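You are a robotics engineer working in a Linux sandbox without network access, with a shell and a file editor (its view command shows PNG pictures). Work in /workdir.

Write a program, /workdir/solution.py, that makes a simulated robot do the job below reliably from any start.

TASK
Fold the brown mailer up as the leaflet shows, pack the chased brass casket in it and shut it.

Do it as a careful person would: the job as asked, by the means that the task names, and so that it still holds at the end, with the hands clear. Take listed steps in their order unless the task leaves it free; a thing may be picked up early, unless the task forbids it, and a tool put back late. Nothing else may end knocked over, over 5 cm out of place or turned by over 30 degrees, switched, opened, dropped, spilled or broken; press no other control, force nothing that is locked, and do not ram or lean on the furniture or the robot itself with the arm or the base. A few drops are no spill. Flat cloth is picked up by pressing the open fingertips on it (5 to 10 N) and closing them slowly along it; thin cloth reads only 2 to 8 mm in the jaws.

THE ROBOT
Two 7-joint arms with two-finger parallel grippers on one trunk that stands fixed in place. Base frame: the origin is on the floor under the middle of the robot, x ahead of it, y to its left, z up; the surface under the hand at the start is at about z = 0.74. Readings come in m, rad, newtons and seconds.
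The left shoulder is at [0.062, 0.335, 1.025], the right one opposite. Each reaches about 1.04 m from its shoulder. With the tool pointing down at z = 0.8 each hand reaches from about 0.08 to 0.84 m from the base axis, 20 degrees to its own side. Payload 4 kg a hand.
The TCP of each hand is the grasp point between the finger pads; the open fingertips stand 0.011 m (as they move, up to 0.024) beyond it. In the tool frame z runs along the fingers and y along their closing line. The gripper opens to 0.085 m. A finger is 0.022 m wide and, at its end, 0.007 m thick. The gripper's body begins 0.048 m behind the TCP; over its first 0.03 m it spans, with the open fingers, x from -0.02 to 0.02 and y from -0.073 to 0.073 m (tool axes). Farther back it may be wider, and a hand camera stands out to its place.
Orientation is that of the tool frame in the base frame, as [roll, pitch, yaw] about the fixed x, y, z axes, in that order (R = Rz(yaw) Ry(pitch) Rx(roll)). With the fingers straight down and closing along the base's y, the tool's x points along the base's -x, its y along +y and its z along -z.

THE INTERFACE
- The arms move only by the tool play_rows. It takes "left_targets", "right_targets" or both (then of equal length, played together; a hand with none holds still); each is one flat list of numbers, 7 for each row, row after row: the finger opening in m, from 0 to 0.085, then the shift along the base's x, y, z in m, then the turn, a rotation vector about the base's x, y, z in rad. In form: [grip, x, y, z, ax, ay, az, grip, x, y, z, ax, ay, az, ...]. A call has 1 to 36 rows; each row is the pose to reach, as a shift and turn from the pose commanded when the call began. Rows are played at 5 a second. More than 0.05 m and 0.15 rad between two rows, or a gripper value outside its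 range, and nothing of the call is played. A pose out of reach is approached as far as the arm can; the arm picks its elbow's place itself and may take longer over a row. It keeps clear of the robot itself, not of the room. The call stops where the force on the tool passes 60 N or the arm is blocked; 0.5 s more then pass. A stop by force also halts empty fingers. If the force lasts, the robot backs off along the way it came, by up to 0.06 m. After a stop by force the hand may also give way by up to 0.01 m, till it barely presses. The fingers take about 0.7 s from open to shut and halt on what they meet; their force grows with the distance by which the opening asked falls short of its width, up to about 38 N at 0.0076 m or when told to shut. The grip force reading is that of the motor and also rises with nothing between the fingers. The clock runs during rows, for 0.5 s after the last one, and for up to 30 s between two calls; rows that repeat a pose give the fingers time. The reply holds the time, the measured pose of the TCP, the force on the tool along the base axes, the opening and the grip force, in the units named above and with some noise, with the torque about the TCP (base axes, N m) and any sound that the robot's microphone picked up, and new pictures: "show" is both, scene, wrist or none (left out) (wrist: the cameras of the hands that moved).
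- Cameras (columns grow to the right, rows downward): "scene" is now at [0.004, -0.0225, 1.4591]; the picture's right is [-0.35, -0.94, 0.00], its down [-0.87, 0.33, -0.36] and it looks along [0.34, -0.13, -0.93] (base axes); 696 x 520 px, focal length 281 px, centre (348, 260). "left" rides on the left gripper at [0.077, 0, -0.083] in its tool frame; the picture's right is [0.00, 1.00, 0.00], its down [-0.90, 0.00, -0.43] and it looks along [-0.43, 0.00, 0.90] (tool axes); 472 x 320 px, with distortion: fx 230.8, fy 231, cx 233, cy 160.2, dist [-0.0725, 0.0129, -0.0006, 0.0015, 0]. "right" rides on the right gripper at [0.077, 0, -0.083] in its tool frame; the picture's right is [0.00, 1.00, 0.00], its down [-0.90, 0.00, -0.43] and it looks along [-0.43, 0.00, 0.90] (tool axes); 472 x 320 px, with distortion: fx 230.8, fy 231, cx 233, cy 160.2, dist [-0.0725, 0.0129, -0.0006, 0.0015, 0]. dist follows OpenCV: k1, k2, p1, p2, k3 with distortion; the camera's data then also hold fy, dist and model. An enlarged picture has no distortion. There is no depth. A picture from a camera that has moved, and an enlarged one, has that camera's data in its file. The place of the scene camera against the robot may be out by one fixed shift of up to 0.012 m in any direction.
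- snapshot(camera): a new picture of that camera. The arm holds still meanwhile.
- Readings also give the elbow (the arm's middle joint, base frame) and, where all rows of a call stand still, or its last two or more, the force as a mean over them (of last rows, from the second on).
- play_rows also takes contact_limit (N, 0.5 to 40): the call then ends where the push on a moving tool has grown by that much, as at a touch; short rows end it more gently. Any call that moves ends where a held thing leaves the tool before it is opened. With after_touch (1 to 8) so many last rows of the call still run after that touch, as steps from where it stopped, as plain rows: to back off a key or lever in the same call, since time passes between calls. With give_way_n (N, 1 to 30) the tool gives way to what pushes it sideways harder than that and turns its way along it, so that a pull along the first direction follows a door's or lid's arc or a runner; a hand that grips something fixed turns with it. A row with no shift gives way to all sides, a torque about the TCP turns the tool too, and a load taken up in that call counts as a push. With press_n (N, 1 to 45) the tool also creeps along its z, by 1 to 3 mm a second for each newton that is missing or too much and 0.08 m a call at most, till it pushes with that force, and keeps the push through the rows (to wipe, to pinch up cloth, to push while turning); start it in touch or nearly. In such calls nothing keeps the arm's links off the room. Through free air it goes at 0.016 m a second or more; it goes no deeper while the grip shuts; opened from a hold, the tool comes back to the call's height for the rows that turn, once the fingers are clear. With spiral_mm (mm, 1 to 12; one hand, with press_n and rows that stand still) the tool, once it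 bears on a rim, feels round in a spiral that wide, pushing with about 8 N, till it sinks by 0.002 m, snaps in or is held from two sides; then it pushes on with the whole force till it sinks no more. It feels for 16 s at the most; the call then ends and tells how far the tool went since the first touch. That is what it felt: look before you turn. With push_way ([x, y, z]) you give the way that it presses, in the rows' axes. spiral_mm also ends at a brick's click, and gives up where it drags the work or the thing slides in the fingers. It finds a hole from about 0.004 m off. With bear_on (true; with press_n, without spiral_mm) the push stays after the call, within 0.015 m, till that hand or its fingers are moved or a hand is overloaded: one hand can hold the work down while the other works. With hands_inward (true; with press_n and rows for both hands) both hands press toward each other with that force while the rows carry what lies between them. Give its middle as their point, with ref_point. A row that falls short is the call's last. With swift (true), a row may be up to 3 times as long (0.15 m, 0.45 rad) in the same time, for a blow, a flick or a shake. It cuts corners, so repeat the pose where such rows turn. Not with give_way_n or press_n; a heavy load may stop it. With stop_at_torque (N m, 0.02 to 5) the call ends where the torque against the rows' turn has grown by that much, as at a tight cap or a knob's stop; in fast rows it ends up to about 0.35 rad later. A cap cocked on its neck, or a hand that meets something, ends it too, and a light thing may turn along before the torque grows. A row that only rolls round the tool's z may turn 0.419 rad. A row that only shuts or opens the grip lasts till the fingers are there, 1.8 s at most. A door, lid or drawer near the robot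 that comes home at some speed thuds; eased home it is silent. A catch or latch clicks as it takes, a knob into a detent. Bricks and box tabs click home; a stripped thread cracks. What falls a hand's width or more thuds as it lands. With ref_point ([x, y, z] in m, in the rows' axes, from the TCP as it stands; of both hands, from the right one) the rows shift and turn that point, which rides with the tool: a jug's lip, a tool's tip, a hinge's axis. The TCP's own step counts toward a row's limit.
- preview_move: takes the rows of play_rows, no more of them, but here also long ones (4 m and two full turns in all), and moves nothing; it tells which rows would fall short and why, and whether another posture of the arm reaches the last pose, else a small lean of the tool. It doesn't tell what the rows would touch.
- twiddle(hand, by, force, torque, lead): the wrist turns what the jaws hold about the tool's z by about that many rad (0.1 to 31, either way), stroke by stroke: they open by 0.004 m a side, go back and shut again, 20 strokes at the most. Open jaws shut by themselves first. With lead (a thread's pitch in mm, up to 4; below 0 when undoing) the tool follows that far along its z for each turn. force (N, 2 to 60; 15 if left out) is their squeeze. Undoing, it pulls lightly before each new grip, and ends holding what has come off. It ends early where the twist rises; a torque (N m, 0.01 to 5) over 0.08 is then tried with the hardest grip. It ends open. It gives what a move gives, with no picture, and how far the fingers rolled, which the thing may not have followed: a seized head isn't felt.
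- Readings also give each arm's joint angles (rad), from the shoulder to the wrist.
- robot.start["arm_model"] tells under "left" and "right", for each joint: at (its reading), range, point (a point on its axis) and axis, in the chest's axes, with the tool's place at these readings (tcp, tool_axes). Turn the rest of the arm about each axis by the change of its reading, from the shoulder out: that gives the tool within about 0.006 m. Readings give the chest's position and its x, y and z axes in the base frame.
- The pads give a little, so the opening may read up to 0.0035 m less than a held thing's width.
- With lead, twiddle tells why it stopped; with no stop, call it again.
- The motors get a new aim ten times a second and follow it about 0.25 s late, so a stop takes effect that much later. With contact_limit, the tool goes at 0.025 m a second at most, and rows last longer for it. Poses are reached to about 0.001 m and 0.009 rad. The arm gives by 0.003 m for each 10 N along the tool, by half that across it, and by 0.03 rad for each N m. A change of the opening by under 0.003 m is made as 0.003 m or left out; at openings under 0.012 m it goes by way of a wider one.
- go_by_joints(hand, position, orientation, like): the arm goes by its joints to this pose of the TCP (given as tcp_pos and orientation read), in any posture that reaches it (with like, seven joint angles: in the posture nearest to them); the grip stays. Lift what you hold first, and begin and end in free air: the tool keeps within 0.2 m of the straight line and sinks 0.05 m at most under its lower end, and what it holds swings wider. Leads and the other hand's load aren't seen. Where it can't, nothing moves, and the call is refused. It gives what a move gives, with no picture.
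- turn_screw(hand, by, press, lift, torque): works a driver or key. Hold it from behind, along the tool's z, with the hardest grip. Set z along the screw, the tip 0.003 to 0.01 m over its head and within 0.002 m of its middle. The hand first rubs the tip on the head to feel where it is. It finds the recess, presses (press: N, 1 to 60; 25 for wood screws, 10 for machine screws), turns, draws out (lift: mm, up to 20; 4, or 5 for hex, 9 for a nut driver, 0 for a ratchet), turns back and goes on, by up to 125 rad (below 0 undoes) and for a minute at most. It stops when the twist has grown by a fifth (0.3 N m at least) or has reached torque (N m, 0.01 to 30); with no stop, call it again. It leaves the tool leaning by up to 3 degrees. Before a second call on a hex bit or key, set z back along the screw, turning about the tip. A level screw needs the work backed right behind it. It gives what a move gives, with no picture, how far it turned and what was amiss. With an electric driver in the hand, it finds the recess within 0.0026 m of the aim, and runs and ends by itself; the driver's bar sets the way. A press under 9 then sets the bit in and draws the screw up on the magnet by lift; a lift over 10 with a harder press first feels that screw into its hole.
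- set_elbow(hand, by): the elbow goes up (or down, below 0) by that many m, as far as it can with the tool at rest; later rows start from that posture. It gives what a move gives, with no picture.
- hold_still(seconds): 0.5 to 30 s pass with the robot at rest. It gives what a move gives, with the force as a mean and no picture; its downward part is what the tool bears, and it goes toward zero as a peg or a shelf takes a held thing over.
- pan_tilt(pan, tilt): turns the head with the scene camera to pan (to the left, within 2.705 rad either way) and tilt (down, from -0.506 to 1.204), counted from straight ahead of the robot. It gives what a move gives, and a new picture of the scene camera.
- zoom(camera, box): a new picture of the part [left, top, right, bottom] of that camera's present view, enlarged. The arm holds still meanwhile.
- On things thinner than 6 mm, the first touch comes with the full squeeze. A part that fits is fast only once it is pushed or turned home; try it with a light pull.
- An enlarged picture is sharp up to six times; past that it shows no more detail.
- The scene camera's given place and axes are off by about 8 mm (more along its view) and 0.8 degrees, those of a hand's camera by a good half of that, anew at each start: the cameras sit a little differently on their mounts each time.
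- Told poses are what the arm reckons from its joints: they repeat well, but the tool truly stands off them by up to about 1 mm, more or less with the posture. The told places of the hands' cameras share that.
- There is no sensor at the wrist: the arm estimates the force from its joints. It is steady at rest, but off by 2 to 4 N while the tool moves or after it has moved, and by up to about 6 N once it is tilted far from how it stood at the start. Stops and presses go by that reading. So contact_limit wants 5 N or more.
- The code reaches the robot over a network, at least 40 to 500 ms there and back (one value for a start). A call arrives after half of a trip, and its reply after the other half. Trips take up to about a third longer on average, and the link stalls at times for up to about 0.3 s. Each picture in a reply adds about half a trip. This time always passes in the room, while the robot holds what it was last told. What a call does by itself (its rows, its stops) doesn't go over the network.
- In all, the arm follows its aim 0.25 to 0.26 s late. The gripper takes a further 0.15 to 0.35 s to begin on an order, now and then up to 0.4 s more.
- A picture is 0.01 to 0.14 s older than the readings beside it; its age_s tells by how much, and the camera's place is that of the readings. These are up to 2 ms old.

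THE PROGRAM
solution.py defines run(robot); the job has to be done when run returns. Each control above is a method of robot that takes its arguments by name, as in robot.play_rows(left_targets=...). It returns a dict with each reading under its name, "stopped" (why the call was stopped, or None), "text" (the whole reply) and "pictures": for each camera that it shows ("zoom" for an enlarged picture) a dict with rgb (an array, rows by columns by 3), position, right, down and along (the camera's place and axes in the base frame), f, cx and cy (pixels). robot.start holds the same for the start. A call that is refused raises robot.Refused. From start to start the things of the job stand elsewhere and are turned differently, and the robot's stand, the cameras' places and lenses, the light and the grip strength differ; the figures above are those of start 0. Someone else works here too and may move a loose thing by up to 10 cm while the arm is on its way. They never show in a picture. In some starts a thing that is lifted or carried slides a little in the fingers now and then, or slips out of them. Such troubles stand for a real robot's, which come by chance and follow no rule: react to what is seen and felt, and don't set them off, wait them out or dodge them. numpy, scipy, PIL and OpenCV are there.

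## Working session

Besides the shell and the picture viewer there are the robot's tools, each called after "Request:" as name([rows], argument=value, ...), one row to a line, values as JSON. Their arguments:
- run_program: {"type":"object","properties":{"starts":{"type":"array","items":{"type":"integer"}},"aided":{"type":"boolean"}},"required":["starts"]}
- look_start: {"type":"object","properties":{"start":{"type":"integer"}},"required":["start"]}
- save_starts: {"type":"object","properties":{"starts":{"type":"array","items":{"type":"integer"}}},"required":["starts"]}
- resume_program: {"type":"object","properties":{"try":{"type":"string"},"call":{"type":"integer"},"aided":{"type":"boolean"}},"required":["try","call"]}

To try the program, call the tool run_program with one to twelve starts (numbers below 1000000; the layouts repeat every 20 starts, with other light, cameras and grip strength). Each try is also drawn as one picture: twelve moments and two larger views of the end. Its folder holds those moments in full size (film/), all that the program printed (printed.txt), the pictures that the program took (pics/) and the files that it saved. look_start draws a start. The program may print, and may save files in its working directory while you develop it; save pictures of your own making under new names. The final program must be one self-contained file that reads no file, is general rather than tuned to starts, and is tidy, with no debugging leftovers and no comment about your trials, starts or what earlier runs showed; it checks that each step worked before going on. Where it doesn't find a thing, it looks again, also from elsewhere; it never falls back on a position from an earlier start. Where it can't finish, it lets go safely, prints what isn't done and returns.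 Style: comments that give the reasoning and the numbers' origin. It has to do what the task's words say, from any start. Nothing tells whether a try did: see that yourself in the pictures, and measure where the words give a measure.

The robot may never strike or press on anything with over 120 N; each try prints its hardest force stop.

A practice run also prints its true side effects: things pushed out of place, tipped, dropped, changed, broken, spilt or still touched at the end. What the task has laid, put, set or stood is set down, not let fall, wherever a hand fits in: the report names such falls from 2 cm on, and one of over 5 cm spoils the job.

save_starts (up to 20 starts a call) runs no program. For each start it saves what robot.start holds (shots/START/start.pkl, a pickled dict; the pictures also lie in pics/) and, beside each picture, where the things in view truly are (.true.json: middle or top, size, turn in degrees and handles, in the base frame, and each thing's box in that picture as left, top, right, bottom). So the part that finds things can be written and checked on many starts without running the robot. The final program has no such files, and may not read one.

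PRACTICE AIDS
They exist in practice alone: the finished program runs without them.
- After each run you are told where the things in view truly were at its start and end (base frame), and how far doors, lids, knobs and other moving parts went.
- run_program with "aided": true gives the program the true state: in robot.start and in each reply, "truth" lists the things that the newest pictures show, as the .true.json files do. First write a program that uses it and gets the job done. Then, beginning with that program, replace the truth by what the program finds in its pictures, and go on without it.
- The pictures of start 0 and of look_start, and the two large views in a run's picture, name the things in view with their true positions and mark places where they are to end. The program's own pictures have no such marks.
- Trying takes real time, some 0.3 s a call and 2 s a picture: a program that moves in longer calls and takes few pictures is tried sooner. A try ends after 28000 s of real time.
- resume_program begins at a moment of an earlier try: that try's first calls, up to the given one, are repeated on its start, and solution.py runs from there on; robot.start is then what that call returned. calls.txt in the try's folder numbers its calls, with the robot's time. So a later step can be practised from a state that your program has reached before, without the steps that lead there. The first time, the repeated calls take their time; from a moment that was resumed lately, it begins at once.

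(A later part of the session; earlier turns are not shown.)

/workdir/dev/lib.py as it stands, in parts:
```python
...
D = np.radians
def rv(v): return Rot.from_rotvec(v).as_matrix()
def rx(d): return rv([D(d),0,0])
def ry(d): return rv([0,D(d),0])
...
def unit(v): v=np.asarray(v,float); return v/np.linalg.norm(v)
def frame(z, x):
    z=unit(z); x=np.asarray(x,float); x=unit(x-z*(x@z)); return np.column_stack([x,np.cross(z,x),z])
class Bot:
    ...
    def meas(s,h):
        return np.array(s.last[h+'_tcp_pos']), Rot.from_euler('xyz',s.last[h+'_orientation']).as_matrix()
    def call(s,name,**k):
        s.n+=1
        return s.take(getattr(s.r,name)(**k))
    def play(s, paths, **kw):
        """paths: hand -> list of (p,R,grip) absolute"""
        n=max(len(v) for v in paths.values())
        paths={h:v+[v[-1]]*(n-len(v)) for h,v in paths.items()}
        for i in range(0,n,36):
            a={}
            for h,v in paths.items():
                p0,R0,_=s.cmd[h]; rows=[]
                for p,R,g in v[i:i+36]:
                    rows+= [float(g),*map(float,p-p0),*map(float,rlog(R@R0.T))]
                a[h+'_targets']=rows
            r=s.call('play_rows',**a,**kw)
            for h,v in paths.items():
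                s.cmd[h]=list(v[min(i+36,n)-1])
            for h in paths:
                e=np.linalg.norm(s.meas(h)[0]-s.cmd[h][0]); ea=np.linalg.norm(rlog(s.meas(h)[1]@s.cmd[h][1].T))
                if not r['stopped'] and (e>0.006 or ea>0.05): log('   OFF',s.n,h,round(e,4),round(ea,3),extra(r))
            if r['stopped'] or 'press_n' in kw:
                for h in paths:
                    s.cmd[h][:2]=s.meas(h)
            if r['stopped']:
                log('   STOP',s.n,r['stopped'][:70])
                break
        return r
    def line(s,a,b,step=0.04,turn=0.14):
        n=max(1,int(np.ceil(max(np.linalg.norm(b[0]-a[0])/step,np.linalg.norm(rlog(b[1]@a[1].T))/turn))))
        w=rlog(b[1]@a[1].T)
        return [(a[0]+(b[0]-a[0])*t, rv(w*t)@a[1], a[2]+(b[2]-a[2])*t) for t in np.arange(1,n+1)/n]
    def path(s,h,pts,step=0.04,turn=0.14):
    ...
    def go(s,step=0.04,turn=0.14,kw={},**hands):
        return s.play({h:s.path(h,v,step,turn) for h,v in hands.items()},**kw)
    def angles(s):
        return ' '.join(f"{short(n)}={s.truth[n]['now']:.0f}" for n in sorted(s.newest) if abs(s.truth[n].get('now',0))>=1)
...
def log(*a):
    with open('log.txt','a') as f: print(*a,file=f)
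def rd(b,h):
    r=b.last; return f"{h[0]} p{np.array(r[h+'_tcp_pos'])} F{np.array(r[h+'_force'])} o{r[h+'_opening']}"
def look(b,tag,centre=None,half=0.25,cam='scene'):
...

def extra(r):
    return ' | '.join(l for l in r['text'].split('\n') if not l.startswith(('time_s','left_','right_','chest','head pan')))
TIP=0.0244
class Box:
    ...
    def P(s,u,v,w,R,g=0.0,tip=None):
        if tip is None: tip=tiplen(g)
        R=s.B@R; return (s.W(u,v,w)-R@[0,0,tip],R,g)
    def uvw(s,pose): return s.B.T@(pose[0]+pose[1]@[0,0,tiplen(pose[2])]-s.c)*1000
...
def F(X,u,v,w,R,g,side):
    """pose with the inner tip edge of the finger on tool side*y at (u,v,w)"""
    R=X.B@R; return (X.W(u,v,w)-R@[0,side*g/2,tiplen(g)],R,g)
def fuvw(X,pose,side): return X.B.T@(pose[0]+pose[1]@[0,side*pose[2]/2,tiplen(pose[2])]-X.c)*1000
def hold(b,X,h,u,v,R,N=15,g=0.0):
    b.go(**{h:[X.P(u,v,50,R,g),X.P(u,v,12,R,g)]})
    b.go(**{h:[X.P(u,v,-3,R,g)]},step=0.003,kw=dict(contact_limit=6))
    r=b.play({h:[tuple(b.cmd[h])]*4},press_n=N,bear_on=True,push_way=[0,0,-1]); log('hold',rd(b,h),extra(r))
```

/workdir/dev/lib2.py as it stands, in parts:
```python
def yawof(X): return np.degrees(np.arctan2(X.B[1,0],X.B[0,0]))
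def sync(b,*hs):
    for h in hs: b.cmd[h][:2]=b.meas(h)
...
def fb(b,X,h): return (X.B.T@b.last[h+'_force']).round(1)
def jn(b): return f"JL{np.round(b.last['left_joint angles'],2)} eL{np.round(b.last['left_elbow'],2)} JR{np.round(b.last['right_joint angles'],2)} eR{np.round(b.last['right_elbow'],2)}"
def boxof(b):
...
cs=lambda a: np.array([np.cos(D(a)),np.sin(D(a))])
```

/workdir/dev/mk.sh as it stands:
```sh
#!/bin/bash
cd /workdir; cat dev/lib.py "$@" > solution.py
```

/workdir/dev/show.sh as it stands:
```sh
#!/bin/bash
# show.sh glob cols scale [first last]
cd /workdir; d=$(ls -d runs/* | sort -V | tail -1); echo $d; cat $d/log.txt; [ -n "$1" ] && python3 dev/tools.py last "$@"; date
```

```bash
cd /workdir; python3 - <<'E'
import re
s=open('dev/lib.py').read()
s=s.replace("""            if r['stopped'] or 'press_n' in kw:
                for h in paths:
                    s.cmd[h][:2]=s.meas(h)
""","""            if r['stopped']:
                for h in paths:
                    s.cmd[h][:2]=s.meas(h)
            elif 'press_n' in kw:
                w=unit(kw['push_way'])
                for h in paths:
                    s.cmd[h][0]=s.cmd[h][0]+w*((s.meas(h)[0]-s.cmd[h][0])@w+kw['press_n']*0.0003)
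""")
open('dev/lib.py','w').write(s)
E
cat > dev/e11.py <<'E'
def st(b,X,tag,h='right',side=1):
    m=b.truth['brown mailer']
    log(b.n,tag,'cmd',fuvw(X,b.cmd[h],side).round(1),'meas',fuvw(X,(*b.meas(h),b.cmd[h][2]),side).round(1),'o',b.last[h+'_opening'],'F',fb(b,X,h),'| L',X.uvw((*b.meas('left'),0)).round(1),fb(b,X,'left'),'|',b.angles(),m['centre'],m['yaw'])
def run(robot):
    b=Bot(robot); look(b,'begin',centre=[0.4,-0.13,0.74]); X=boxof(b)
    hold(b,X,'left',0,-20,V,N=25,g=0.07)
    U=frame([0,0,-1],[-1,0,0])  # y=+v
    R=rx(-7)@U; g=0.05; u=0; h='right'
    b.go(right=[F(X,u,272,100,R,g,1),F(X,u,272,6,R,g,1)]); st(b,X,'over')
    b.go(right=[F(X,u,272,-4,R,g,1)],step=0.002,kw=dict(contact_limit=5)); st(b,X,'touch')
    w0=fuvw(X,b.cmd[h],1)[2]
    b.go(right=[F(X,u,262.5,w0,R,g,1)],step=0.002,kw=dict(press_n=4,push_way=[0,0,-1])); st(b,X,'in')
    look(b,'in'); st(b,X,'in')
    for k in range(4):
        b.play({'right':[F(X,u,*(np.array([215.5,0.5])+47*cs(a)),R,g,1) for a in np.linspace(0,10,4)[1:]+10*k]}); st(b,X,'arc')
        look(b,'arc')
    b.go(right=[F(X,u,275,32,R,g,1)]); look(b,'free'); st(b,X,'free')
E
dev/mk.sh dev/lib2.py dev/e11.py
```

```text
(no output)
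```

Request:
resume_program(try="016_start0", call=18, aided=true)

```text
start 0: the program ran to its end; ended at 56 s after 19 calls; force stops 0; side effects: mailer is still touched; picture: runs/018_start0/film.png
truly, at the start (base frame, m): brown mailer middle [0.385, -0.175, 0.741], turned -42.0 degrees; chased brass casket middle [0.482, 0.148, 0.756], turned -176.0 degrees; brown mailer inside top [0.387, -0.172, 0.743], turned -42.0 degrees; brown mailer right inner wall middle [0.522, -0.299, 0.741], turned to 0.0 degrees (shut 90.0, open 0.0); brown mailer right wall top middle [0.499, -0.278, 0.741], turned to 0.0 degrees (shut 90.0, open 0.0); brown mailer right outer wall middle [0.475, -0.256, 0.741], turned to -0.0 degrees (shut 90.0, open 0.0); brown mailer right front ear middle [0.415, -0.311, 0.741], turned to -0.0 degrees (shut 90.0, open 0.0); brown mailer right back ear middle [0.523, -0.19, 0.741], turned to 0.0 degrees (shut 90.0, open 0.0); brown mailer right lid wing middle [0.571, -0.122, 0.741], turned to 0.0 degrees (shut 90.0, open 0.0); brown mailer tuck flap middle [0.546, 0.004, 0.741], turned to -0.0 degrees (shut 90.0, open 0.0); brown mailer front wall middle [0.33, -0.236, 0.741], turned to 0.0 degrees (shut 90.0, open 0.0); brown mailer back wall middle [0.44, -0.113, 0.741], turned to -0.0 degrees (shut 90.0, open 0.0); brown mailer left lid wing middle [0.418, 0.016, 0.741], turned to 0.0 degrees (shut 90.0, open 0.0); brown mailer lid middle [0.494, -0.053, 0.741], turned to -0.0 degrees (shut 90.0, open 0.0); leaflet middle [0.798, -0.084, 0.873], turned -101.0 degrees; brown mailer left back ear middle [0.355, -0.038, 0.741], turned to 0.0 degrees (shut 90.0, open 0.0)
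truly, at the end (base frame, m): brown mailer middle [0.344, -0.131, 0.741], turned -89.0 degrees; chased brass casket middle [0.482, 0.148, 0.756], turned -176.0 degrees; brown mailer inside top [0.348, -0.131, 0.743], turned -89.0 degrees; brown mailer tuck flap middle [0.585, -0.129, 0.742], turned to 1.0 degrees (shut 90.0, open 0.0); brown mailer front wall middle [0.262, -0.132, 0.742], turned to 0.1 degrees (shut 90.0, open 0.0); brown mailer back wall middle [0.427, -0.13, 0.742], turned to 0.1 degrees (shut 90.0, open 0.0); brown mailer lid middle [0.507, -0.13, 0.742], turned to -0.1 degrees (shut 90.0, open 0.0); brown mailer right outer wall middle [0.345, -0.253, 0.742], turned to 0.1 degrees (shut 90.0, open 0.0); brown mailer left outer wall middle [0.343, -0.009, 0.742], turned to 0.4 degrees (shut 90.0, open 0.0); brown mailer right front ear middle [0.264, -0.246, 0.742], turned to 0.0 degrees (shut 90.0, open 0.0); brown mailer left front ear middle [0.262, -0.019, 0.742], turned to 0.1 degrees (shut 90.0, open 0.0); brown mailer left lid wing middle [0.507, -0.027, 0.742], turned to 0.0 degrees (shut 90.0, open 0.0); brown mailer right lid wing middle [0.509, -0.232, 0.742], turned to 0.0 degrees (shut 90.0, open 0.0); brown mailer right back ear middle [0.426, -0.244, 0.742], turned to 0.0 degrees (shut 90.0, open 0.0); brown mailer left back ear middle [0.424, -0.017, 0.742], turned to 0.0 degrees (shut 90.0, open 0.0); brown mailer right wall top middle [0.346, -0.285, 0.742], turned to 0.1 degrees (shut 90.0, open 0.0)
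truly, parts that move: brown mailer right inner wall turns from 90 (shut) to 0 (open) degrees: 0 at the start, 0 to 0 on the way, 0 at the end; brown mailer right wall top turns from 90 (shut) to 0 (open) degrees: 0 at the start, 0 to 0.1 on the way, 0.1 at the end; brown mailer right outer wall turns from 90 (shut) to 0 (open) degrees: -0 at the start, -0 to 0.1 on the way, 0.1 at the end; brown mailer right front ear turns from 90 (shut) to 0 (open) degrees: -0 at the start, -0 to -0 on the way, 0 at the end; brown mailer right back ear turns from 90 (shut) to 0 (open) degrees: 0 at the start, 0 to 0 on the way, 0 at the end; brown mailer right lid wing turns from 90 (shut) to 0 (open) degrees: 0 at the start, 0 to 0 on the way, 0 at the end; brown mailer tuck flap turns from 90 (shut) to 0 (open) degrees: -0 at the start, -0 to 5.9 on the way, 1 at the end; brown mailer front wall turns from 90 (shut) to 0 (open) degrees: 0 at the start, 0 to 0.1 on the way, 0.1 at the end
```

```bash
cd /workdir; dev/show.sh
```

```text
runs/018_start0
2 begin  [0.346, -0.13, 0.742] -89.0 0
   STOP 4 stopped in row 6 (left hand): the force on the tool changed by as much
hold l p[ 0.3271 -0.1324  0.7577] F[-2.   3.  24.2] o0.0728 left joints allow a turn about the tool's z of: [1.745, -5.934]
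6 over cmd [ -0. 272.   6.] meas [ -0.7 272.4   5.7] o 0.0497 F [-0.3 -1.   0.3] | L [  1.9 -19.2  -6.7] [-3.  -2.2 24.5] |  [0.346, -0.13, 0.741] -89.0
   STOP 7 stopped in row 6 (right hand): the force on the tool changed by as muc
7 touch cmd [ -0.9 272.7   0.2] meas [ -0.9 272.7   0.2] o 0.0497 F [ 0.9 -0.9  1.4] | L [  1.9 -19.2  -6.7] [-3.  -2.1 24.2] |  [0.346, -0.13, 0.741] -89.0
8 in cmd [  0.  262.5  -1.5] meas [  0.3 265.7  -0. ] o 0.0504 F [-2.1  4.8  1.9] | L [  1.9 -19.2  -6.7] [-2.9 -2.2 24.3] |  [0.346, -0.13, 0.741] -89.0
9 in  [0.346, -0.13, 0.741] -89.0 0
9 in cmd [  0.  262.5  -1.5] meas [  0.3 265.7  -0. ] o 0.0504 F [-2.1  4.8  1.9] | L [  1.9 -19.2  -6.7] [-2.9 -2.2 24.3] |  [0.346, -0.13, 0.741] -89.0
10 arc cmd [  0.  261.8   8.7] meas [  0.7 265.1   9.2] o 0.0508 F [-0.3  6.4 -1.6] | L [  2.  -19.3  -6.7] [-2.9 -2.2 24.3] | BW=1 L=2 [0.346, -0.13, 0.741] -89.0
11 arc BW=1 L=2 [0.346, -0.13, 0.741] -89.0 0
12 arc cmd [  0.  259.7  16.6] meas [  1.4 263.8  18. ] o 0.0508 F [-1.2  6.7 -0.5] | L [  2.  -19.5  -6.7] [-2.9 -2.5 24.3] | BW=2 L=4 TF=1 [0.346, -0.13, 0.741] -89.0
13 arc BW=2 L=4 TF=1 [0.346, -0.13, 0.741] -89.0 0
   OFF 14 right 0.0063 0.02 right joints allow a turn about the tool's z of: [4.712, -2.443]
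14 arc cmd [ -0.  256.2  24. ] meas [  1.9 262.5  25.9] o 0.0512 F [-0.  10.7  0.5] | L [  2.1 -19.6  -6.7] [-2.8 -2.7 24.4] | BW=2 L=6 TF=3 [0.346, -0.131, 0.741] -89.0
15 arc BW=2 L=6 TF=3 [0.346, -0.131, 0.741] -89.0 0
   OFF 16 right 0.0077 0.024 right joints allow a turn about the tool's z of: [4.712, -2.443]
16 arc cmd [  0.  251.5  30.7] meas [  2.8 259.   33.1] o 0.0516 F [ 0.5 11.8  1.6] | L [  2.4 -20.9  -7. ] [-2.8 -3.9 25.6] | BW=2 L=8 TF=6 [0.344, -0.131, 0.741] -89.0
17 arc BW=2 L=8 TF=6 [0.344, -0.131, 0.741] -89.0 0
19 free TF=1 [0.344, -0.131, 0.741] -89.0 0
19 free cmd [  0. 275.  32.] meas [  1.  275.2  31.7] o 0.0497 F [ 0.7 -1.5  0.7] | L [  2.4 -20.9  -7.1] [-2.7 -3.7 25.4] | TF=1 [0.344, -0.131, 0.741] -89.0
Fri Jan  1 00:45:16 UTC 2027
```

```bash
cd /workdir
python3 - <<'E'
s=open('dev/lib.py').read()
s=s.replace("""            if r['stopped']:
                log('   STOP',s.n,r['stopped'][:70])
""","""            if r['stopped']:
                if 'contact_limit' not in kw: log('   STOP',s.n,r['stopped'][:90])
""").replace("log('hold',rd(b,h),extra(r))","log('hold',rd(b,h))")
s=s.replace("""def extra(r):
    return ' | '.join(l for l in r['text'].split('\\n') if not l.startswith(('time_s','left_','right_','chest','head pan')))""","""def extra(r):
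    return ' | '.join(l[:160] for l in r['text'].split('\\n') if not l.startswith(('time_s','left_','right_','chest','head pan','left joints allow','right joints allow')))""")
open('dev/lib.py','w').write(s)
E
cat >> dev/lib2.py <<'E'
U=frame([0,0,-1],[-1,0,0])  # y=+v, camera to -u
def st(b,X,tag,h):
    m=b.truth['brown mailer']; Y=boxof(b); d=X.B.T@(Y.c-X.c)*1000
    log(b.n,tag,h[0],'err',(X.B.T@(b.meas(h)[0]-b.cmd[h][0])*1000).round(1),'o',b.last[h+'_opening'],'F',fb(b,X,h),'|',b.angles(),'| box',d[:2].round(0),round(yawof(Y)-yawof(X),1),m['tilt'],extra(b.last))
class Flap:
    """a plane across a hinge: r outward from the hinge, w up; the pushing finger is on side*y of R0"""
    def __init__(s,X,H,n,R0,g=0.05):
        s.X=X; s.H=np.array([*H,0.]); s.n=np.array([*n,0.]); s.R0=R0; s.g=g; s.side=np.sign(R0[:,1]@s.n)
    def at(s,r,w,t,g=None):
        R=rv(np.cross([0,0,1],s.n)*D(t))@s.R0
        return F(s.X,*(s.H+s.n*r+[0,0,w]),R,s.g if g is None else g,s.side)
def ratchet(b,h,f,L,amax=40,d=4):
    X=f.X
    b.go(**{h:[f.at(L+7,40,7),f.at(L+7,6,7)]})
    b.go(**{h:[f.at(L+7,-4,7)]},step=0.002,kw=dict(contact_limit=5))
    w0=fuvw(X,b.cmd[h],f.side)[2]
    b.go(**{h:[f.at(L-d,w0,7)]},step=0.002,kw=dict(press_n=4,push_way=[0,0,-1])); st(b,X,f'in w0={w0:.1f}',h)
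    b.play({h:[f.at(L*np.cos(D(a))-d,w0+L*np.sin(D(a)),7) for a in np.linspace(0,amax,int(amax/3)+1)[1:]]}); st(b,X,'arc',h)
    b.go(**{h:[f.at(L+6,w0+L*np.sin(D(amax))-8,15),f.at(L+6,w0+2,20)]},step=0.008); st(b,X,'free',h)
    return w0
def under(b,h,f,L,w0,a0=14,a1=70,t=20,s=10):
    pts=[]
    for a in np.linspace(a0,a1,15):
        E=L*cs(a)-s*np.array([np.sin(D(t)),np.cos(D(t))]); pts.append(f.at(E[0]-1,max(E[1],2)+w0,t))
    b.go(**{h:pts},step=0.005); st(b,f.X,'under',h)
E
cat > dev/e12.py <<'E'
def run(robot):
    b=Bot(robot); look(b,'begin',centre=[0.4,-0.13,0.74]); X=boxof(b)
    hold(b,X,'left',0,128,rx(20)@V,N=25)
    f=Flap(X,(0,215.5),(0,1),U); h='right'
    b.go(right=[f.at(57,100,7)])
    w0=ratchet(b,h,f,50); under(b,h,f,50,w0)
    b.go(right=[f.at(2,38,0),f.at(2,24,0)],step=0.008); st(b,X,'up',h)
    b.go(right=[f.at(2,22,0,g) for g in (0.04,0.03,0.02,0.01)]+[X.P(0,215.5,22,U,0)]*3); st(b,X,'pinched',h)
    b.go(left=[X.P(0,120,30,rx(20)@V),X.P(-100,0,60,ry(-25)@V)]); sync(b,'left')
    hold(b,X,'left',-170,0,ry(-25)@V,N=30); look(b,'held',half=0.3)
    def chain(a,l,t):  # absolute angles of wall, lid, tuck
        q=np.array([54,1.4])+57*cs(a)+104.5*cs(l)+20.6*cs(t)
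        return X.P(0,*q,rx(t-90)@U,0)
    def run_chain(a,c,n):
        b.go(right=[chain(*(np.array(a)+(np.array(c)-a)*t)) for t in np.linspace(0,1,n+1)[1:]])
        st(b,X,str(c),h); return c
    s=(0,0,90)
    for c in ((45,60,90),(90,105,100)): s=run_chain(s,c,10)
    b.call('hold_still',seconds=3); look(b,'a',half=0.3)
    for c in ((35,35,70),(50,30,70),(90,50,80),(130,80,90),(157,100,100)): s=run_chain(s,c,10)
    look(b,'b',half=0.3)
E
dev/mk.sh dev/lib2.py dev/e12.py
```

```text
(no output)
```

Request:
resume_program(try="016_start0", call=18, aided=true)

```text
start 0: the program ran to its end; ended at 90 s after 29 calls; force stops 0; side effects: mailer flap is still touched; mailer left inner is still touched; picture: runs/019_start0/film.png
truly, at the start (base frame, m): brown mailer middle [0.385, -0.175, 0.741], turned -42.0 degrees; chased brass casket middle [0.482, 0.148, 0.756], turned -176.0 degrees; brown mailer inside top [0.387, -0.172, 0.743], turned -42.0 degrees; brown mailer right inner wall middle [0.522, -0.299, 0.741], turned to 0.0 degrees (shut 90.0, open 0.0); brown mailer right wall top middle [0.499, -0.278, 0.741], turned to 0.0 degrees (shut 90.0, open 0.0); brown mailer right outer wall middle [0.475, -0.256, 0.741], turned to -0.0 degrees (shut 90.0, open 0.0); brown mailer right front ear middle [0.415, -0.311, 0.741], turned to -0.0 degrees (shut 90.0, open 0.0); brown mailer right back ear middle [0.523, -0.19, 0.741], turned to 0.0 degrees (shut 90.0, open 0.0); brown mailer right lid wing middle [0.571, -0.122, 0.741], turned to 0.0 degrees (shut 90.0, open 0.0); brown mailer tuck flap middle [0.546, 0.004, 0.741], turned to -0.0 degrees (shut 90.0, open 0.0); brown mailer front wall middle [0.33, -0.236,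 0.741], turned to 0.0 degrees (shut 90.0, open 0.0); brown mailer back wall middle [0.44, -0.113, 0.741], turned to -0.0 degrees (shut 90.0, open 0.0); brown mailer left lid wing middle [0.418, 0.016, 0.741], turned to 0.0 degrees (shut 90.0, open 0.0); brown mailer lid middle [0.494, -0.053, 0.741], turned to -0.0 degrees (shut 90.0, open 0.0); leaflet middle [0.798, -0.084, 0.873], turned -101.0 degrees; brown mailer left back ear middle [0.355, -0.038, 0.741], turned to 0.0 degrees (shut 90.0, open 0.0)
truly, at the end (base frame, m): brown mailer middle [0.346, -0.131, 0.742], turned -89.0 degrees; chased brass casket middle [0.482, 0.148, 0.756], turned -176.0 degrees; brown mailer inside top [0.35, -0.131, 0.743], turned -89.0 degrees; brown mailer tuck flap middle [0.325, -0.131, 0.893], turned to -37.5 degrees (shut 90.0, open 0.0); brown mailer left inner wall middle [0.344, 0.054, 0.741], turned to 0.5 degrees (shut 90.0, open 0.0); brown mailer left wall top middle [0.344, 0.023, 0.741], turned to -0.4 degrees (shut 90.0, open 0.0); brown mailer left outer wall middle [0.345, -0.009, 0.742], turned to 0.0 degrees (shut 90.0, open 0.0); brown mailer left back ear middle [0.402, -0.017, 0.768], turned to 0.6 degrees (shut 90.0, open 0.0); brown mailer lid middle [0.368, -0.131, 0.833], turned to 55.4 degrees (shut 90.0, open 0.0); brown mailer left lid wing middle [0.367, -0.028, 0.833], turned to 0.1 degrees (shut 90.0, open 0.0); brown mailer left front ear middle [0.264, -0.018, 0.742], turned to 0.2 degrees (shut 90.0, open 0.0); brown mailer right lid wing middle [0.368, -0.234, 0.834], turned to 0.1 degrees (shut 90.0, open 0.0); brown mailer back wall middle [0.403, -0.131, 0.77], turned to 82.7 degrees (shut 90.0, open 0.0); brown mailer front wall middle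 [0.264, -0.132, 0.742], turned to 0.0 degrees (shut 90.0, open 0.0); brown mailer right back ear middle [0.404, -0.244, 0.768], turned to 0.1 degrees (shut 90.0, open 0.0); brown mailer right outer wall middle [0.347, -0.253, 0.742], turned to 0.2 degrees (shut 90.0, open 0.0)
truly, parts that move: brown mailer right inner wall turns from 90 (shut) to 0 (open) degrees: 0 at the start, 0 to 0 on the way, 0 at the end; brown mailer right wall top turns from 90 (shut) to 0 (open) degrees: 0 at the start, 0 to 0.1 on the way, 0.1 at the end; brown mailer right outer wall turns from 90 (shut) to 0 (open) degrees: -0 at the start, -0 to 0.2 on the way, 0.2 at the end; brown mailer right front ear turns from 90 (shut) to 0 (open) degrees: -0 at the start, -0 to -0 on the way, 0 at the end; brown mailer right back ear turns from 90 (shut) to 0 (open) degrees: 0 at the start, 0 to 0.1 on the way, 0.1 at the end; brown mailer right lid wing turns from 90 (shut) to 0 (open) degrees: 0 at the start, 0 to 0.1 on the way, 0.1 at the end; brown mailer tuck flap turns from 90 (shut) to 0 (open) degrees: -0 at the start, -37.6 to 89.9 on the way, -37.5 at the end; brown mailer front wall turns from 90 (shut) to 0 (open) degrees: 0 at the start, 0 to 0 on the way, 0 at the end
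```

```bash
cd /workdir; dev/show.sh '*zoom' 3 0.7 2
```

```text
runs/019_start0
2 begin  [0.346, -0.13, 0.742] -89.0 0
hold l p[ 0.4667 -0.1291  0.7684] F[-4.9  5.8 24.4] o0.0
9 in w0=0.3 r err [-0.3  4.   1.2] o 0.0512 F [-0.9  5.7  2.5] |  | box [1. 0.] -0.0 0 
   OFF 10 right 0.0085 0.021 
10 arc r err [1.  8.3 1.6] o 0.052 F [-0.6 11.4  1.1] | L=7 TF=18 | box [ 1. -0.] -0.4 0 
11 free r err [-0.3 -0.  -1. ] o 0.0504 F [0.1 0.1 1.7] | TF=8 | box [ 1. -0.] -0.3 0 
12 under r err [ 0.4  2.2 -0.5] o 0.0508 F [-0.4  3.1  0. ] | TF=69 | box [ 1. -0.] -0.3 0 
   OFF 13 right 0.0126 0.027 
13 up r err [-0.   8.6  9.2] o 0.0512 F [-0.5 13.6 12.8] | TF=78 | box [ 1. -0.] -0.3 0 
14 pinched r err [ 0.2 -0.   0.4] o 0.0029 F [-0.5 -1.   3.5] | TF=90 | box [ 1. -0.] -0.3 0 
   OFF 15 left 0.0085 0.007 
hold l p[0.3439 0.0503 0.7648] F[-4.7  4.8 30.6] o0.0
19 held TF=89 [0.346, -0.131, 0.742] -89.0 0
20 (45, 60, 90) r err [-0.1  0.7  1.3] o 0.0029 F [ 0.9  2.8 -0.7] | BW=47 L=11 TF=32 | box [ 1. -0.] -0.3 0 
21 (90, 105, 100) r err [-0.5 -0.2  1.5] o 0.0029 F [-0.6  1.8  2.1] | BW=94 L=9 TF=-2 | box [ 1. -0.] -0.3 0 
23 a BW=94 L=8 TF=-2 [0.346, -0.131, 0.742] -89.0 0
24 (35, 35, 70) r err [ 1.  -0.   0.3] o 0.0029 F [ 0.4 -2.3  1.8] | BW=35 TF=35 | box [ 1. -0.] -0.2 0 
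25 (50, 30, 70) r err [1.  0.9 1.9] o 0.0029 F [1.8 3.6 2.8] | BW=37 TF=33 | box [ 1. -0.] -0.2 0 
   OFF 26 right 0.0088 0.022 
26 (90, 50, 80) r err [0.6 4.7 7.4] o 0.0029 F [ 3.8  6.1 10.4] | BW=62 L=2 TF=18 | box [ 1. -0.] -0.3 0 
27 (130, 80, 90) r err [-0.2  0.   3. ] o 0.0029 F [2.8 0.2 6.6] | BW=67 L=45 TF=-22 | box [ 1. -0.] -0.3 0 
28 (157, 100, 100) r err [-0.5 -1.2  1.6] o 0.0029 F [ 2.2 -2.3  3.9] | BW=83 L=56 TF=-38 | box [ 1. -0.] -0.3 0 
29 b BW=83 L=55 TF=-38 [0.346, -0.131, 0.742] -89.0 0
/workdir/runs/019_start0 3
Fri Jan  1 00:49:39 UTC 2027
```

```bash
cd /workdir; cat >> dev/lib2.py <<'E'
def chain(lens,rel,back=0.,start=(0,1.4)):
    """end of a chain of panels (r,w), `back` short of its edge, and the last panel's angle"""
    a=np.cumsum(rel); q=np.array(start,float)
    for l,t in zip(lens,a): q=q+l*cs(t)
    return q-back*cs(a[-1]), a[-1]
def nrm(a): return cs(a-90)   # the side of a panel that lay on the table
def fric(b,h,f,lens,rel,d=4,n=16):
    X=f.X; L=sum(lens)
    b.go(**{h:[f.at(L+7,40,7),f.at(L+7,6,7)]})
    b.go(**{h:[f.at(L+7,-4,7)]},step=0.002,kw=dict(contact_limit=5))
    w0=fuvw(X,b.cmd[h],f.side)[2]
    b.go(**{h:[f.at(L-d,w0,7)]},step=0.002,kw=dict(press_n=4,push_way=[0,0,-1])); st(b,X,f'in w0={w0:.1f}',h)
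    for ts in np.split(np.linspace(0,1,2*n+1)[1:]**1.3,2):
        b.play({h:[f.at(*(chain(lens,np.array(rel)*t,start=(-d,w0))[0]),7) for t in ts]}); st(b,X,'arc',h)
    return w0
def tipat(X,H,n,q,R,g=0.0): return X.P(H[0]+n[0]*q[0],H[1]+n[1]*q[0],q[1],R,g)
E
cat > dev/e13.py <<'E'
def run(robot):
    b=Bot(robot); look(b,'begin',centre=[0.4,-0.13,0.74]); X=boxof(b)
    hold(b,X,'left',0,-20,rx(25)@V,N=35); log(jn(b))
    f=Flap(X,(0,54),(0,1),U); h='right'; lens=(57,104.5,50)
    b.go(right=[f.at(218,100,7)])
    w0=fric(b,h,f,lens,(17,28,14))
    b.go(right=[f.at(195,105,12),f.at(214,60,20),f.at(214,25,20)],step=0.012); st(b,X,'free',h)
    b.go(right=[f.at(190,25,25)],step=0.008); st(b,X,'touch',h)
    for Ls in (np.linspace(15,30,6),np.linspace(33,57,9)):
        pts=[]
        for L in Ls:
            q,a=chain(lens,(1.15*L-np.interp(L,[15,30],[10,0]),L,0.12*L))
            t=25; e=max(a,90-t)
            pts.append(f.at(*(q-25*cs(e)+1.4*nrm(a)),t))
        b.go(right=pts,step=0.015); st(b,X,'push2',h)
    look(b,'push2',half=0.3); b.call('hold_still',seconds=2)
    b.go(right=[f.at(60,170,25),f.at(160,170,25)],step=0.025); st(b,X,'free',h)
    R=rx(-45)@V
    b.go(right=[X.P(0,200,140,rx(-30)@V,0),X.P(0,170,70,R,0),X.P(0,135,35,R,0)]); st(b,X,'behind',h); log(jn(b))
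    look(b,'behind',half=0.3)
    def wall(a,r=42,off=9): return X.P(0,*(np.array([54,1.4])+r*cs(a)+off*nrm(a)),rx(-np.interp(a,[60,120],[45,35]))@V,0)
    b.go(right=[X.P(0,115,35,R,0),wall(55),wall(70)],step=0.008); st(b,X,'70',h)
    for a0,a1 in ((70,100),(100,130),(130,158)):
        b.go(right=[wall(a) for a in np.linspace(a0,a1,5)[1:]],step=0.008); st(b,X,str(a1),h)
    look(b,'over',half=0.3)
    b.call('hold_still',seconds=5); st(b,X,'held',h); log(jn(b))
    b.go(right=[wall(a) for a in np.linspace(158,65,8)[1:]],step=0.012); st(b,X,'free',h)
E
dev/mk.sh dev/lib2.py dev/e13.py
```

```text
(no output)
```

Request:
resume_program(try="016_start0", call=18, aided=true)

```text
start 0: the program ran to its end; ended at 95 s after 27 calls; force stops 0; side effects: mailer is still touched; picture: runs/020_start0/film.png
truly, at the start (base frame, m): brown mailer middle [0.385, -0.175, 0.741], turned -42.0 degrees; chased brass casket middle [0.482, 0.148, 0.756], turned -176.0 degrees; brown mailer inside top [0.387, -0.172, 0.743], turned -42.0 degrees; brown mailer right inner wall middle [0.522, -0.299, 0.741], turned to 0.0 degrees (shut 90.0, open 0.0); brown mailer right wall top middle [0.499, -0.278, 0.741], turned to 0.0 degrees (shut 90.0, open 0.0); brown mailer right outer wall middle [0.475, -0.256, 0.741], turned to -0.0 degrees (shut 90.0, open 0.0); brown mailer right front ear middle [0.415, -0.311, 0.741], turned to -0.0 degrees (shut 90.0, open 0.0); brown mailer right back ear middle [0.523, -0.19, 0.741], turned to 0.0 degrees (shut 90.0, open 0.0); brown mailer right lid wing middle [0.571, -0.122, 0.741], turned to 0.0 degrees (shut 90.0, open 0.0); brown mailer tuck flap middle [0.546, 0.004, 0.741], turned to -0.0 degrees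 (shut 90.0, open 0.0); brown mailer front wall middle [0.33, -0.236, 0.741], turned to 0.0 degrees (shut 90.0, open 0.0); brown mailer back wall middle [0.44, -0.113, 0.741], turned to -0.0 degrees (shut 90.0, open 0.0); brown mailer left lid wing middle [0.418, 0.016, 0.741], turned to 0.0 degrees (shut 90.0, open 0.0); brown mailer lid middle [0.494, -0.053, 0.741], turned to -0.0 degrees (shut 90.0, open 0.0); leaflet middle [0.798, -0.084, 0.873], turned -101.0 degrees; brown mailer left back ear middle [0.355, -0.038, 0.741], turned to 0.0 degrees (shut 90.0, open 0.0)
truly, at the end (base frame, m): brown mailer middle [0.342, -0.134, 0.741], turned -89.0 degrees; chased brass casket middle [0.482, 0.148, 0.756], turned -176.0 degrees; brown mailer inside top [0.346, -0.134, 0.743], turned -89.0 degrees; brown mailer back wall middle [0.424, -0.133, 0.741], turned to -0.0 degrees (shut 90.0, open 0.0); brown mailer front wall middle [0.259, -0.135, 0.742], turned to 0.1 degrees (shut 90.0, open 0.0); brown mailer lid middle [0.502, -0.131, 0.76], turned to 20.8 degrees (shut 90.0, open 0.0); brown mailer left lid wing middle [0.501, -0.029, 0.76], turned to 0.0 degrees (shut 90.0, open 0.0); brown mailer left back ear middle [0.421, -0.019, 0.742], turned to 0.1 degrees (shut 90.0, open 0.0); brown mailer right lid wing middle [0.504, -0.234, 0.76], turned to 0.0 degrees (shut 90.0, open 0.0); brown mailer right outer wall middle [0.344, -0.256, 0.742], turned to 0.1 degrees (shut 90.0, open 0.0); brown mailer right front ear middle [0.262, -0.249, 0.742], turned to 0.0 degrees (shut 90.0, open 0.0); brown mailer left outer wall middle [0.34, -0.012, 0.742], turned to 0.1 degrees (shut 90.0, open 0.0); brown mailer left front ear middle [0.259, -0.022, 0.742],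 turned to 0.0 degrees (shut 90.0, open 0.0); brown mailer right back ear middle [0.425, -0.246, 0.742], turned to 0.1 degrees (shut 90.0, open 0.0); brown mailer tuck flap middle [0.574, -0.13, 0.788], turned to 0.4 degrees (shut 90.0, open 0.0); brown mailer right wall top middle [0.344, -0.288, 0.742], turned to 0.1 degrees (shut 90.0, open 0.0)
truly, parts that move: brown mailer right inner wall turns from 90 (shut) to 0 (open) degrees: 0 at the start, 0 to 0 on the way, 0 at the end; brown mailer right wall top turns from 90 (shut) to 0 (open) degrees: 0 at the start, 0 to 0.1 on the way, 0.1 at the end; brown mailer right outer wall turns from 90 (shut) to 0 (open) degrees: -0 at the start, -0 to 0.1 on the way, 0.1 at the end; brown mailer right front ear turns from 90 (shut) to 0 (open) degrees: -0 at the start, -0 to -0 on the way, 0 at the end; brown mailer right back ear turns from 90 (shut) to 0 (open) degrees: 0 at the start, 0 to 0.1 on the way, 0.1 at the end; brown mailer right lid wing turns from 90 (shut) to 0 (open) degrees: 0 at the start, 0 to 0 on the way, 0 at the end; brown mailer tuck flap turns from 90 (shut) to 0 (open) degrees: -0 at the start, -0 to 4.8 on the way, 0.4 at the end; brown mailer front wall turns from 90 (shut) to 0 (open) degrees: 0 at the start, 0 to 0.1 on the way, 0.1 at the end
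```

```bash
cd /workdir; dev/show.sh '*zoom' 3 0.7 2
```

```text
runs/020_start0
2 begin  [0.346, -0.13, 0.742] -89.0 0
hold l p[ 0.3163 -0.1311  0.7682] F[-5.8  9.7 35.1] o0.0
JL[ 1.2   0.83 -0.17  1.74  0.94  0.7   1.05] eL[0.18 0.04 1.31] JR[-1.22  0.45 -1.48  2.2   0.55  0.98  2.56] eR[ 0.11 -0.5   1.41]
9 in w0=0.2 r err [0.6 3.5 1.2] o 0.0512 F [-1.   7.6  1.3] |  | box [ 0. -0.] -0.0 0 
10 arc r err [0.7 3.1 0.8] o 0.0512 F [0.4 6.6 0.8] | BW=8 L=11 TF=5 | box [ 1. -0.] -0.0 0 
11 arc r err [-0.1 -0.6 -1.6] o 0.0504 F [ 0.2 -0.3  0.2] | L=9 | box [ 1. -0.] 0.0 0 
12 free r err [-0.  -1.2 -1.8] o 0.0504 F [-1.5 -0.9  1.8] | L=9 | box [ 1. -0.] 0.0 0 
   OFF 13 right 0.0116 0.034 
13 touch r err [ 1.9 10.6  4.4] o 0.0528 F [ 0.1 16.9  3.7] | L=11 | box [ 3. -5.] -0.2 0 
14 push2 r err [-0.7 -0.1 -0.8] o 0.0504 F [-0.7 -0.1  0.8] | L=21 | box [ 3. -5.] -0.2 0 
15 push2 r err [-0.9 -1.1 -1.1] o 0.0504 F [-0.3 -0.1  1. ] | L=21 | box [ 4. -5.] -0.0 0 
16 push2 L=21 [0.341, -0.134, 0.741] -89.0 0
18 free r err [-1.1 -1.  -1.5] o 0.0504 F [-0.6 -0.8  1.2] | L=21 | box [ 4. -5.] -0.0 0 
19 behind r err [ 0.2  0.1 -1.3] o 0.0 F [ 0.2 -1.5  3.7] | L=21 | box [ 4. -5.] 0.1 0 
JL[ 1.2   0.83 -0.17  1.74  0.94  0.69  1.04] eL[0.18 0.04 1.31] JR[ 0.21  1.32 -0.31  0.7   0.02  1.89  2.74] eR[ 0.46 -0.25  1.13]
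20 behind L=21 [0.341, -0.134, 0.741] -89.0 0
21 70 r err [-0.6 -0.  -1.5] o 0.0 F [-0.4 -2.   0.4] | L=21 | box [ 4. -5.] -0.0 0 
22 100 r err [ 0.1 -0.8 -2. ] o 0.0 F [-0.4 -0.9  1.8] | L=21 | box [ 4. -5.] -0.0 0 
23 130 r err [-0.5 -0.5 -1.4] o 0.0 F [ 0.3 -0.1  2. ] | L=21 | box [ 4. -5.] 0.0 0 
24 158 r err [-0.8 -1.  -1.5] o 0.0 F [ 0.5 -1.   3. ] | L=21 | box [ 4. -5.] 0.0 0 
25 over L=21 [0.342, -0.134, 0.741] -89.0 0
26 held r err [-0.7 -0.9 -1.3] o 0.0 F [ 0.5 -1.   3. ] | L=21 | box [ 4. -5.] 0.0 0 
JL[ 1.2   0.83 -0.17  1.74  0.94  0.69  1.04] eL[0.18 0.04 1.31] JR[ 0.18  0.96 -0.37  1.52  0.04  1.26  2.66] eR[ 0.4  -0.28  1.27]
27 free r err [-0.3 -0.7 -1.3] o 0.0 F [-0.  -2.7  1.6] | L=21 | box [ 4. -5.] -0.0 0 
/workdir/runs/020_start0 3
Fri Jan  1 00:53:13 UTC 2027
```

```bash
cd /workdir; cat >> dev/lib2.py <<'E'
def sc(t): return np.array([np.sin(D(t)),np.cos(D(t))])
def pad(f,E,s,t): return f.at(*(E-s*sc(t)),t)
E
cat > dev/e13.py <<'E'
def run(robot):
    b=Bot(robot); look(b,'begin',centre=[0.4,-0.13,0.74]); X=boxof(b)
    hold(b,X,'left',0,-20,rx(25)@V,N=35)
    f=Flap(X,(0,54),(0,1),U); h='right'; lens=(57,104.5,50)
    b.go(right=[f.at(218,100,7)])
    w0=fric(b,h,f,lens,(11,20,8),n=10)
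    b.go(right=[f.at(218,75,10),f.at(218,10,12),f.at(218,w0+1.5,12)],step=0.012); st(b,X,'free',h)
    b.go(right=[f.at(203,w0+1.5,12)],step=0.003); st(b,X,'touch',h)
    for Ls in np.split(np.linspace(5,55,30),6):
        pts=[]
        for L in Ls:
            q,a=chain(lens,(np.interp(L,[5,20,35,55],[0,12,30,62]),L,np.interp(L,[5,20,55],[0,9,10])))
            t=np.interp(L,[5,20],[12,25]); s=np.interp(L,[15,35],[14,25]); d=np.interp(L,[15,35],[4,0])
            pts.append(f.at(*(q-s*cs(max(a,90-t))+1.4*nrm(a)-[d,0]),t))
        b.go(right=pts,step=0.015); st(b,X,f'push2 {L:.0f}',h)
    look(b,'push2',half=0.3); b.call('hold_still',seconds=2)
    b.go(right=[f.at(60,170,25),f.at(160,170,25)],step=0.025); st(b,X,'free',h)
    R=rx(-45)@V
    b.go(right=[X.P(0,200,140,rx(-30)@V,0),X.P(0,170,70,R,0),X.P(0,135,35,R,0)]); st(b,X,'behind',h)
    look(b,'behind',half=0.3)
    def wall(a,r=42,off=9): return X.P(0,*(np.array([54,1.4])+r*cs(a)+off*nrm(a)),rx(-np.interp(a,[60,120],[45,35]))@V,0)
    b.go(right=[X.P(0,115,35,R,0),wall(55),wall(70)],step=0.008); st(b,X,'70',h)
    for a0,a1 in ((70,100),(100,130),(130,158)):
        b.go(right=[wall(a) for a in np.linspace(a0,a1,5)[1:]],step=0.008); st(b,X,str(a1),h)
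    look(b,'over',half=0.3)
    b.call('hold_still',seconds=5); st(b,X,'held',h)
    b.go(right=[wall(a) for a in np.linspace(158,65,8)[1:]],step=0.012); st(b,X,'free',h)
E
dev/mk.sh dev/lib2.py dev/e13.py
```

```text
(no output)
```

Request:
resume_program(try="016_start0", call=18, aided=true)

```text
start 0: the program ran to its end; ended at 98 s after 31 calls; force stops 0; side effects: mailer is still touched; mailer lid is still touched; picture: runs/021_start0/film.png
truly, at the start (base frame, m): brown mailer middle [0.385, -0.175, 0.741], turned -42.0 degrees; chased brass casket middle [0.482, 0.148, 0.756], turned -176.0 degrees; brown mailer inside top [0.387, -0.172, 0.743], turned -42.0 degrees; brown mailer right inner wall middle [0.522, -0.299, 0.741], turned to 0.0 degrees (shut 90.0, open 0.0); brown mailer right wall top middle [0.499, -0.278, 0.741], turned to 0.0 degrees (shut 90.0, open 0.0); brown mailer right outer wall middle [0.475, -0.256, 0.741], turned to -0.0 degrees (shut 90.0, open 0.0); brown mailer right front ear middle [0.415, -0.311, 0.741], turned to -0.0 degrees (shut 90.0, open 0.0); brown mailer right back ear middle [0.523, -0.19, 0.741], turned to 0.0 degrees (shut 90.0, open 0.0); brown mailer right lid wing middle [0.571, -0.122, 0.741], turned to 0.0 degrees (shut 90.0, open 0.0); brown mailer tuck flap middle [0.546, 0.004, 0.741], turned to -0.0 degrees (shut 90.0, open 0.0); brown mailer front wall middle [0.33, -0.236, 0.741], turned to 0.0 degrees (shut 90.0, open 0.0); brown mailer back wall middle [0.44, -0.113, 0.741], turned to -0.0 degrees (shut 90.0, open 0.0); brown mailer left lid wing middle [0.418, 0.016, 0.741], turned to 0.0 degrees (shut 90.0, open 0.0); brown mailer lid middle [0.494, -0.053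, 0.741], turned to -0.0 degrees (shut 90.0, open 0.0); leaflet middle [0.798, -0.084, 0.873], turned -101.0 degrees; brown mailer left back ear middle [0.355, -0.038, 0.741], turned to 0.0 degrees (shut 90.0, open 0.0)
truly, at the end (base frame, m): brown mailer middle [0.347, -0.132, 0.741], turned -89.0 degrees; chased brass casket middle [0.482, 0.148, 0.756], turned -176.0 degrees; brown mailer inside top [0.351, -0.132, 0.743], turned -89.0 degrees; brown mailer back wall middle [0.427, -0.13, 0.752], turned to 21.4 degrees (shut 90.0, open 0.0); brown mailer lid middle [0.499, -0.129, 0.789], turned to 9.5 degrees (shut 90.0, open 0.0); brown mailer front wall middle [0.265, -0.133, 0.742], turned to 0.0 degrees (shut 90.0, open 0.0); brown mailer left lid wing middle [0.498, -0.026, 0.79], turned to 0.0 degrees (shut 90.0, open 0.0); brown mailer right lid wing middle [0.501, -0.232, 0.79], turned to 0.0 degrees (shut 90.0, open 0.0); brown mailer left back ear middle [0.424, -0.017, 0.751], turned to 0.0 degrees (shut 90.0, open 0.0); brown mailer right back ear middle [0.428, -0.244, 0.751], turned to 0.0 degrees (shut 90.0, open 0.0); brown mailer right front ear middle [0.268, -0.247, 0.742], turned to 0.0 degrees (shut 90.0, open 0.0); brown mailer tuck flap middle [0.565, -0.128, 0.829], turned to 1.0 degrees (shut 90.0, open 0.0); brown mailer right outer wall middle [0.349, -0.254, 0.742], turned to 0.0 degrees (shut 90.0, open 0.0); brown mailer left front ear middle [0.264, -0.019, 0.742], turned to 0.0 degrees (shut 90.0, open 0.0); brown mailer left outer wall middle [0.345, -0.01, 0.742], turned to 0.0 degrees (shut 90.0, open 0.0); brown mailer right wall top middle [0.349, -0.285, 0.742], turned to 0.1 degrees (shut 90.0, open 0.0)
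truly, parts that move: brown mailer right inner wall turns from 90 (shut) to 0 (open) degrees: 0 at the start, 0 to 0 on the way, 0 at the end; brown mailer right wall top turns from 90 (shut) to 0 (open) degrees: 0 at the start, 0 to 0.1 on the way, 0.1 at the end; brown mailer right outer wall turns from 90 (shut) to 0 (open) degrees: -0 at the start, -0 to -0 on the way, 0 at the end; brown mailer right front ear turns from 90 (shut) to 0 (open) degrees: -0 at the start, -0 to -0 on the way, 0 at the end; brown mailer right back ear turns from 90 (shut) to 0 (open) degrees: 0 at the start, 0 to 0 on the way, 0 at the end; brown mailer right lid wing turns from 90 (shut) to 0 (open) degrees: 0 at the start, 0 to 0 on the way, 0 at the end; brown mailer tuck flap turns from 90 (shut) to 0 (open) degrees: -0 at the start, -0 to 6.4 on the way, 1 at the end; brown mailer front wall turns from 90 (shut) to 0 (open) degrees: 0 at the start, 0 to 0 on the way, 0 at the end
```

```bash
cd /workdir; dev/show.sh '*zoom' 3 0.7 2
```

```text
runs/021_start0
2 begin  [0.346, -0.13, 0.742] -89.0 0
hold l p[ 0.3163 -0.1311  0.7682] F[-5.8  9.7 35.1] o0.0
9 in w0=0.2 r err [0.6 3.5 1.2] o 0.0512 F [-1.   7.6  1.3] |  | box [ 0. -0.] -0.0 0 
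10 arc r err [0.7 3.2 0.2] o 0.0512 F [-0.2  6.5 -0.1] | BW=5 L=7 TF=3 | box [ 1. -0.] -0.0 0 
11 arc r err [0.6 2.9 0.7] o 0.0512 F [-0.4  5.4  0.3] | BW=11 L=21 TF=6 | box [ 1. -0.] -0.0 0 
12 free r err [-0.6 -0.4 -1.4] o 0.0504 F [ 0.8 -1.4  1.2] | L=3 | box [ 1. -0.] 0.0 0 
   OFF 13 right 0.0061 0.02 
13 touch r err [-0.4  5.9  1.6] o 0.0516 F [-0.5 10.6 -0.2] | L=4 | box [ 1. -0.] 0.0 0 
14 push2 12 r err [0.3 4.6 2. ] o 0.0516 F [-2.3  8.6  1.5] | BW=2 L=16 TF=3 | box [ 1. -0.] 0.0 0 
15 push2 21 r err [-0.4 -0.7 -0.9] o 0.0504 F [-0.9  2.7  0.2] | BW=14 L=21 TF=5 | box [ 1. -0.] 0.0 0 
16 push2 29 r err [-0.  -0.9 -1.5] o 0.0504 F [-0.6  1.7  0.6] | BW=25 L=29 TF=5 | box [ 1. -0.] 0.1 0 
17 push2 38 r err [-0.3 -0.8 -1. ] o 0.0504 F [0.  1.3 0.4] | BW=41 L=30 TF=4 | box [ 1. -0.] 0.1 0 
18 push2 46 r err [-0.5 -0.5 -0.9] o 0.0504 F [-0.2  2.1 -0.3] | BW=62 L=30 TF=3 | box [ 1. -0.] 0.1 0 
19 push2 55 r err [-0.3 -0.8 -1.3] o 0.0504 F [-0.7  0.   1.6] | BW=83 L=28 TF=2 | box [ 1. -0.] 0.1 0 
20 push2 BW=83 L=28 TF=2 [0.346, -0.131, 0.741] -89.0 0
22 free r err [-0.9 -1.3 -2.2] o 0.0504 F [-0.2 -2.6  0.9] | BW=41 L=13 TF=2 | box [1. 0.] 0.0 0 
23 behind r err [-0.3 -0.7 -1.5] o 0.0 F [-1.4 -1.5  3. ] | BW=11 L=9 TF=1 | box [1. 0.] -0.0 0 
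24 behind BW=11 L=9 TF=1 [0.347, -0.131, 0.741] -89.0 0
25 70 r err [-0.1 -0.3 -0.9] o 0.0 F [ 0.3 -0.7  1.3] | BW=22 L=10 TF=1 | box [1. 0.] -0.0 0 
26 100 r err [-0.1 -0.9 -1.4] o 0.0 F [ 1.3 -0.3  0.7] | BW=22 L=10 TF=1 | box [1. 0.] -0.1 0 
27 130 r err [-0.2 -0.6 -0.6] o 0.0 F [-1.5 -0.7  2.1] | BW=22 L=10 | box [1. 0.] -0.0 0 
28 158 r err [-0.7 -1.1 -0.9] o 0.0 F [-0.3 -1.7  1. ] | BW=22 L=10 | box [1. 0.] -0.0 0 
29 over BW=22 L=10 [0.347, -0.131, 0.741] -89.0 0
30 held r err [-0.6 -1.  -0.8] o 0.0 F [-0.4 -1.6  1. ] | BW=22 L=10 | box [2. 0.] -0.0 0 
31 free r err [-0.6 -0.6 -1. ] o 0.0 F [-0.6 -2.6  3.3] | BW=21 L=10 TF=1 | box [2. 0.] -0.0 0 
/workdir/runs/021_start0 3
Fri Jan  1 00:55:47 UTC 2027
```

```bash
cd /workdir; cat > dev/e14.py <<'E'
def run(robot):
    b=Bot(robot); b.cmd['right'][2]=0.05; X=Box([0.3464,-0.1308],-89.05); look(b,'begin',centre=[0.4,-0.13,0.74]); h='right'
    def pol(a,r,t,g=0.0): return X.P(0,*(np.array([54,1.4])+r*cs(a)),rx(-t)@V,g)
    f=Flap(X,(0,54),(0,1),U)
    b.go(right=[f.at(*(190*cs(80)),25),f.at(*(235*cs(68)),25)],step=0.02); st(b,X,'out',h)
    b.go(right=[pol(50,250,25),pol(35,240,30)],turn=0.15); st(b,X,'round',h)
    R=rx(-45)@V
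    b.go(right=[pol(30,180,42),pol(22,100,45)]); st(b,X,'behind',h)
    look(b,'behind',half=0.3)
    def wall(a,r=42,off=9): return X.P(0,*(np.array([54,1.4])+r*cs(a)+off*nrm(a)),rx(-np.interp(a,[60,120],[45,35]))@V,0)
    b.go(right=[pol(28,65,45),wall(55),wall(70)],step=0.008); st(b,X,'70',h)
    for a0,a1 in ((70,100),(100,130),(130,158)):
        b.go(right=[wall(a) for a in np.linspace(a0,a1,5)[1:]],step=0.008); st(b,X,str(a1),h)
    look(b,'over',half=0.3)
    b.call('hold_still',seconds=5); st(b,X,'held',h)
    b.go(right=[wall(a) for a in np.linspace(158,65,8)[1:]]+[pol(25,110,45)],step=0.012); st(b,X,'free',h)
    look(b,'free',half=0.3)
E
dev/mk.sh dev/lib2.py dev/e14.py; sed -n '36,42p' runs/021_start0/calls.txt
```

```text
36 67.0 s play_rows
37 68.7 s play_rows
38 68.9 s zoom
39 71.7 s hold_still
40 74.0 s play_rows
41 82.3 s play_rows
42 82.6 s zoom
```

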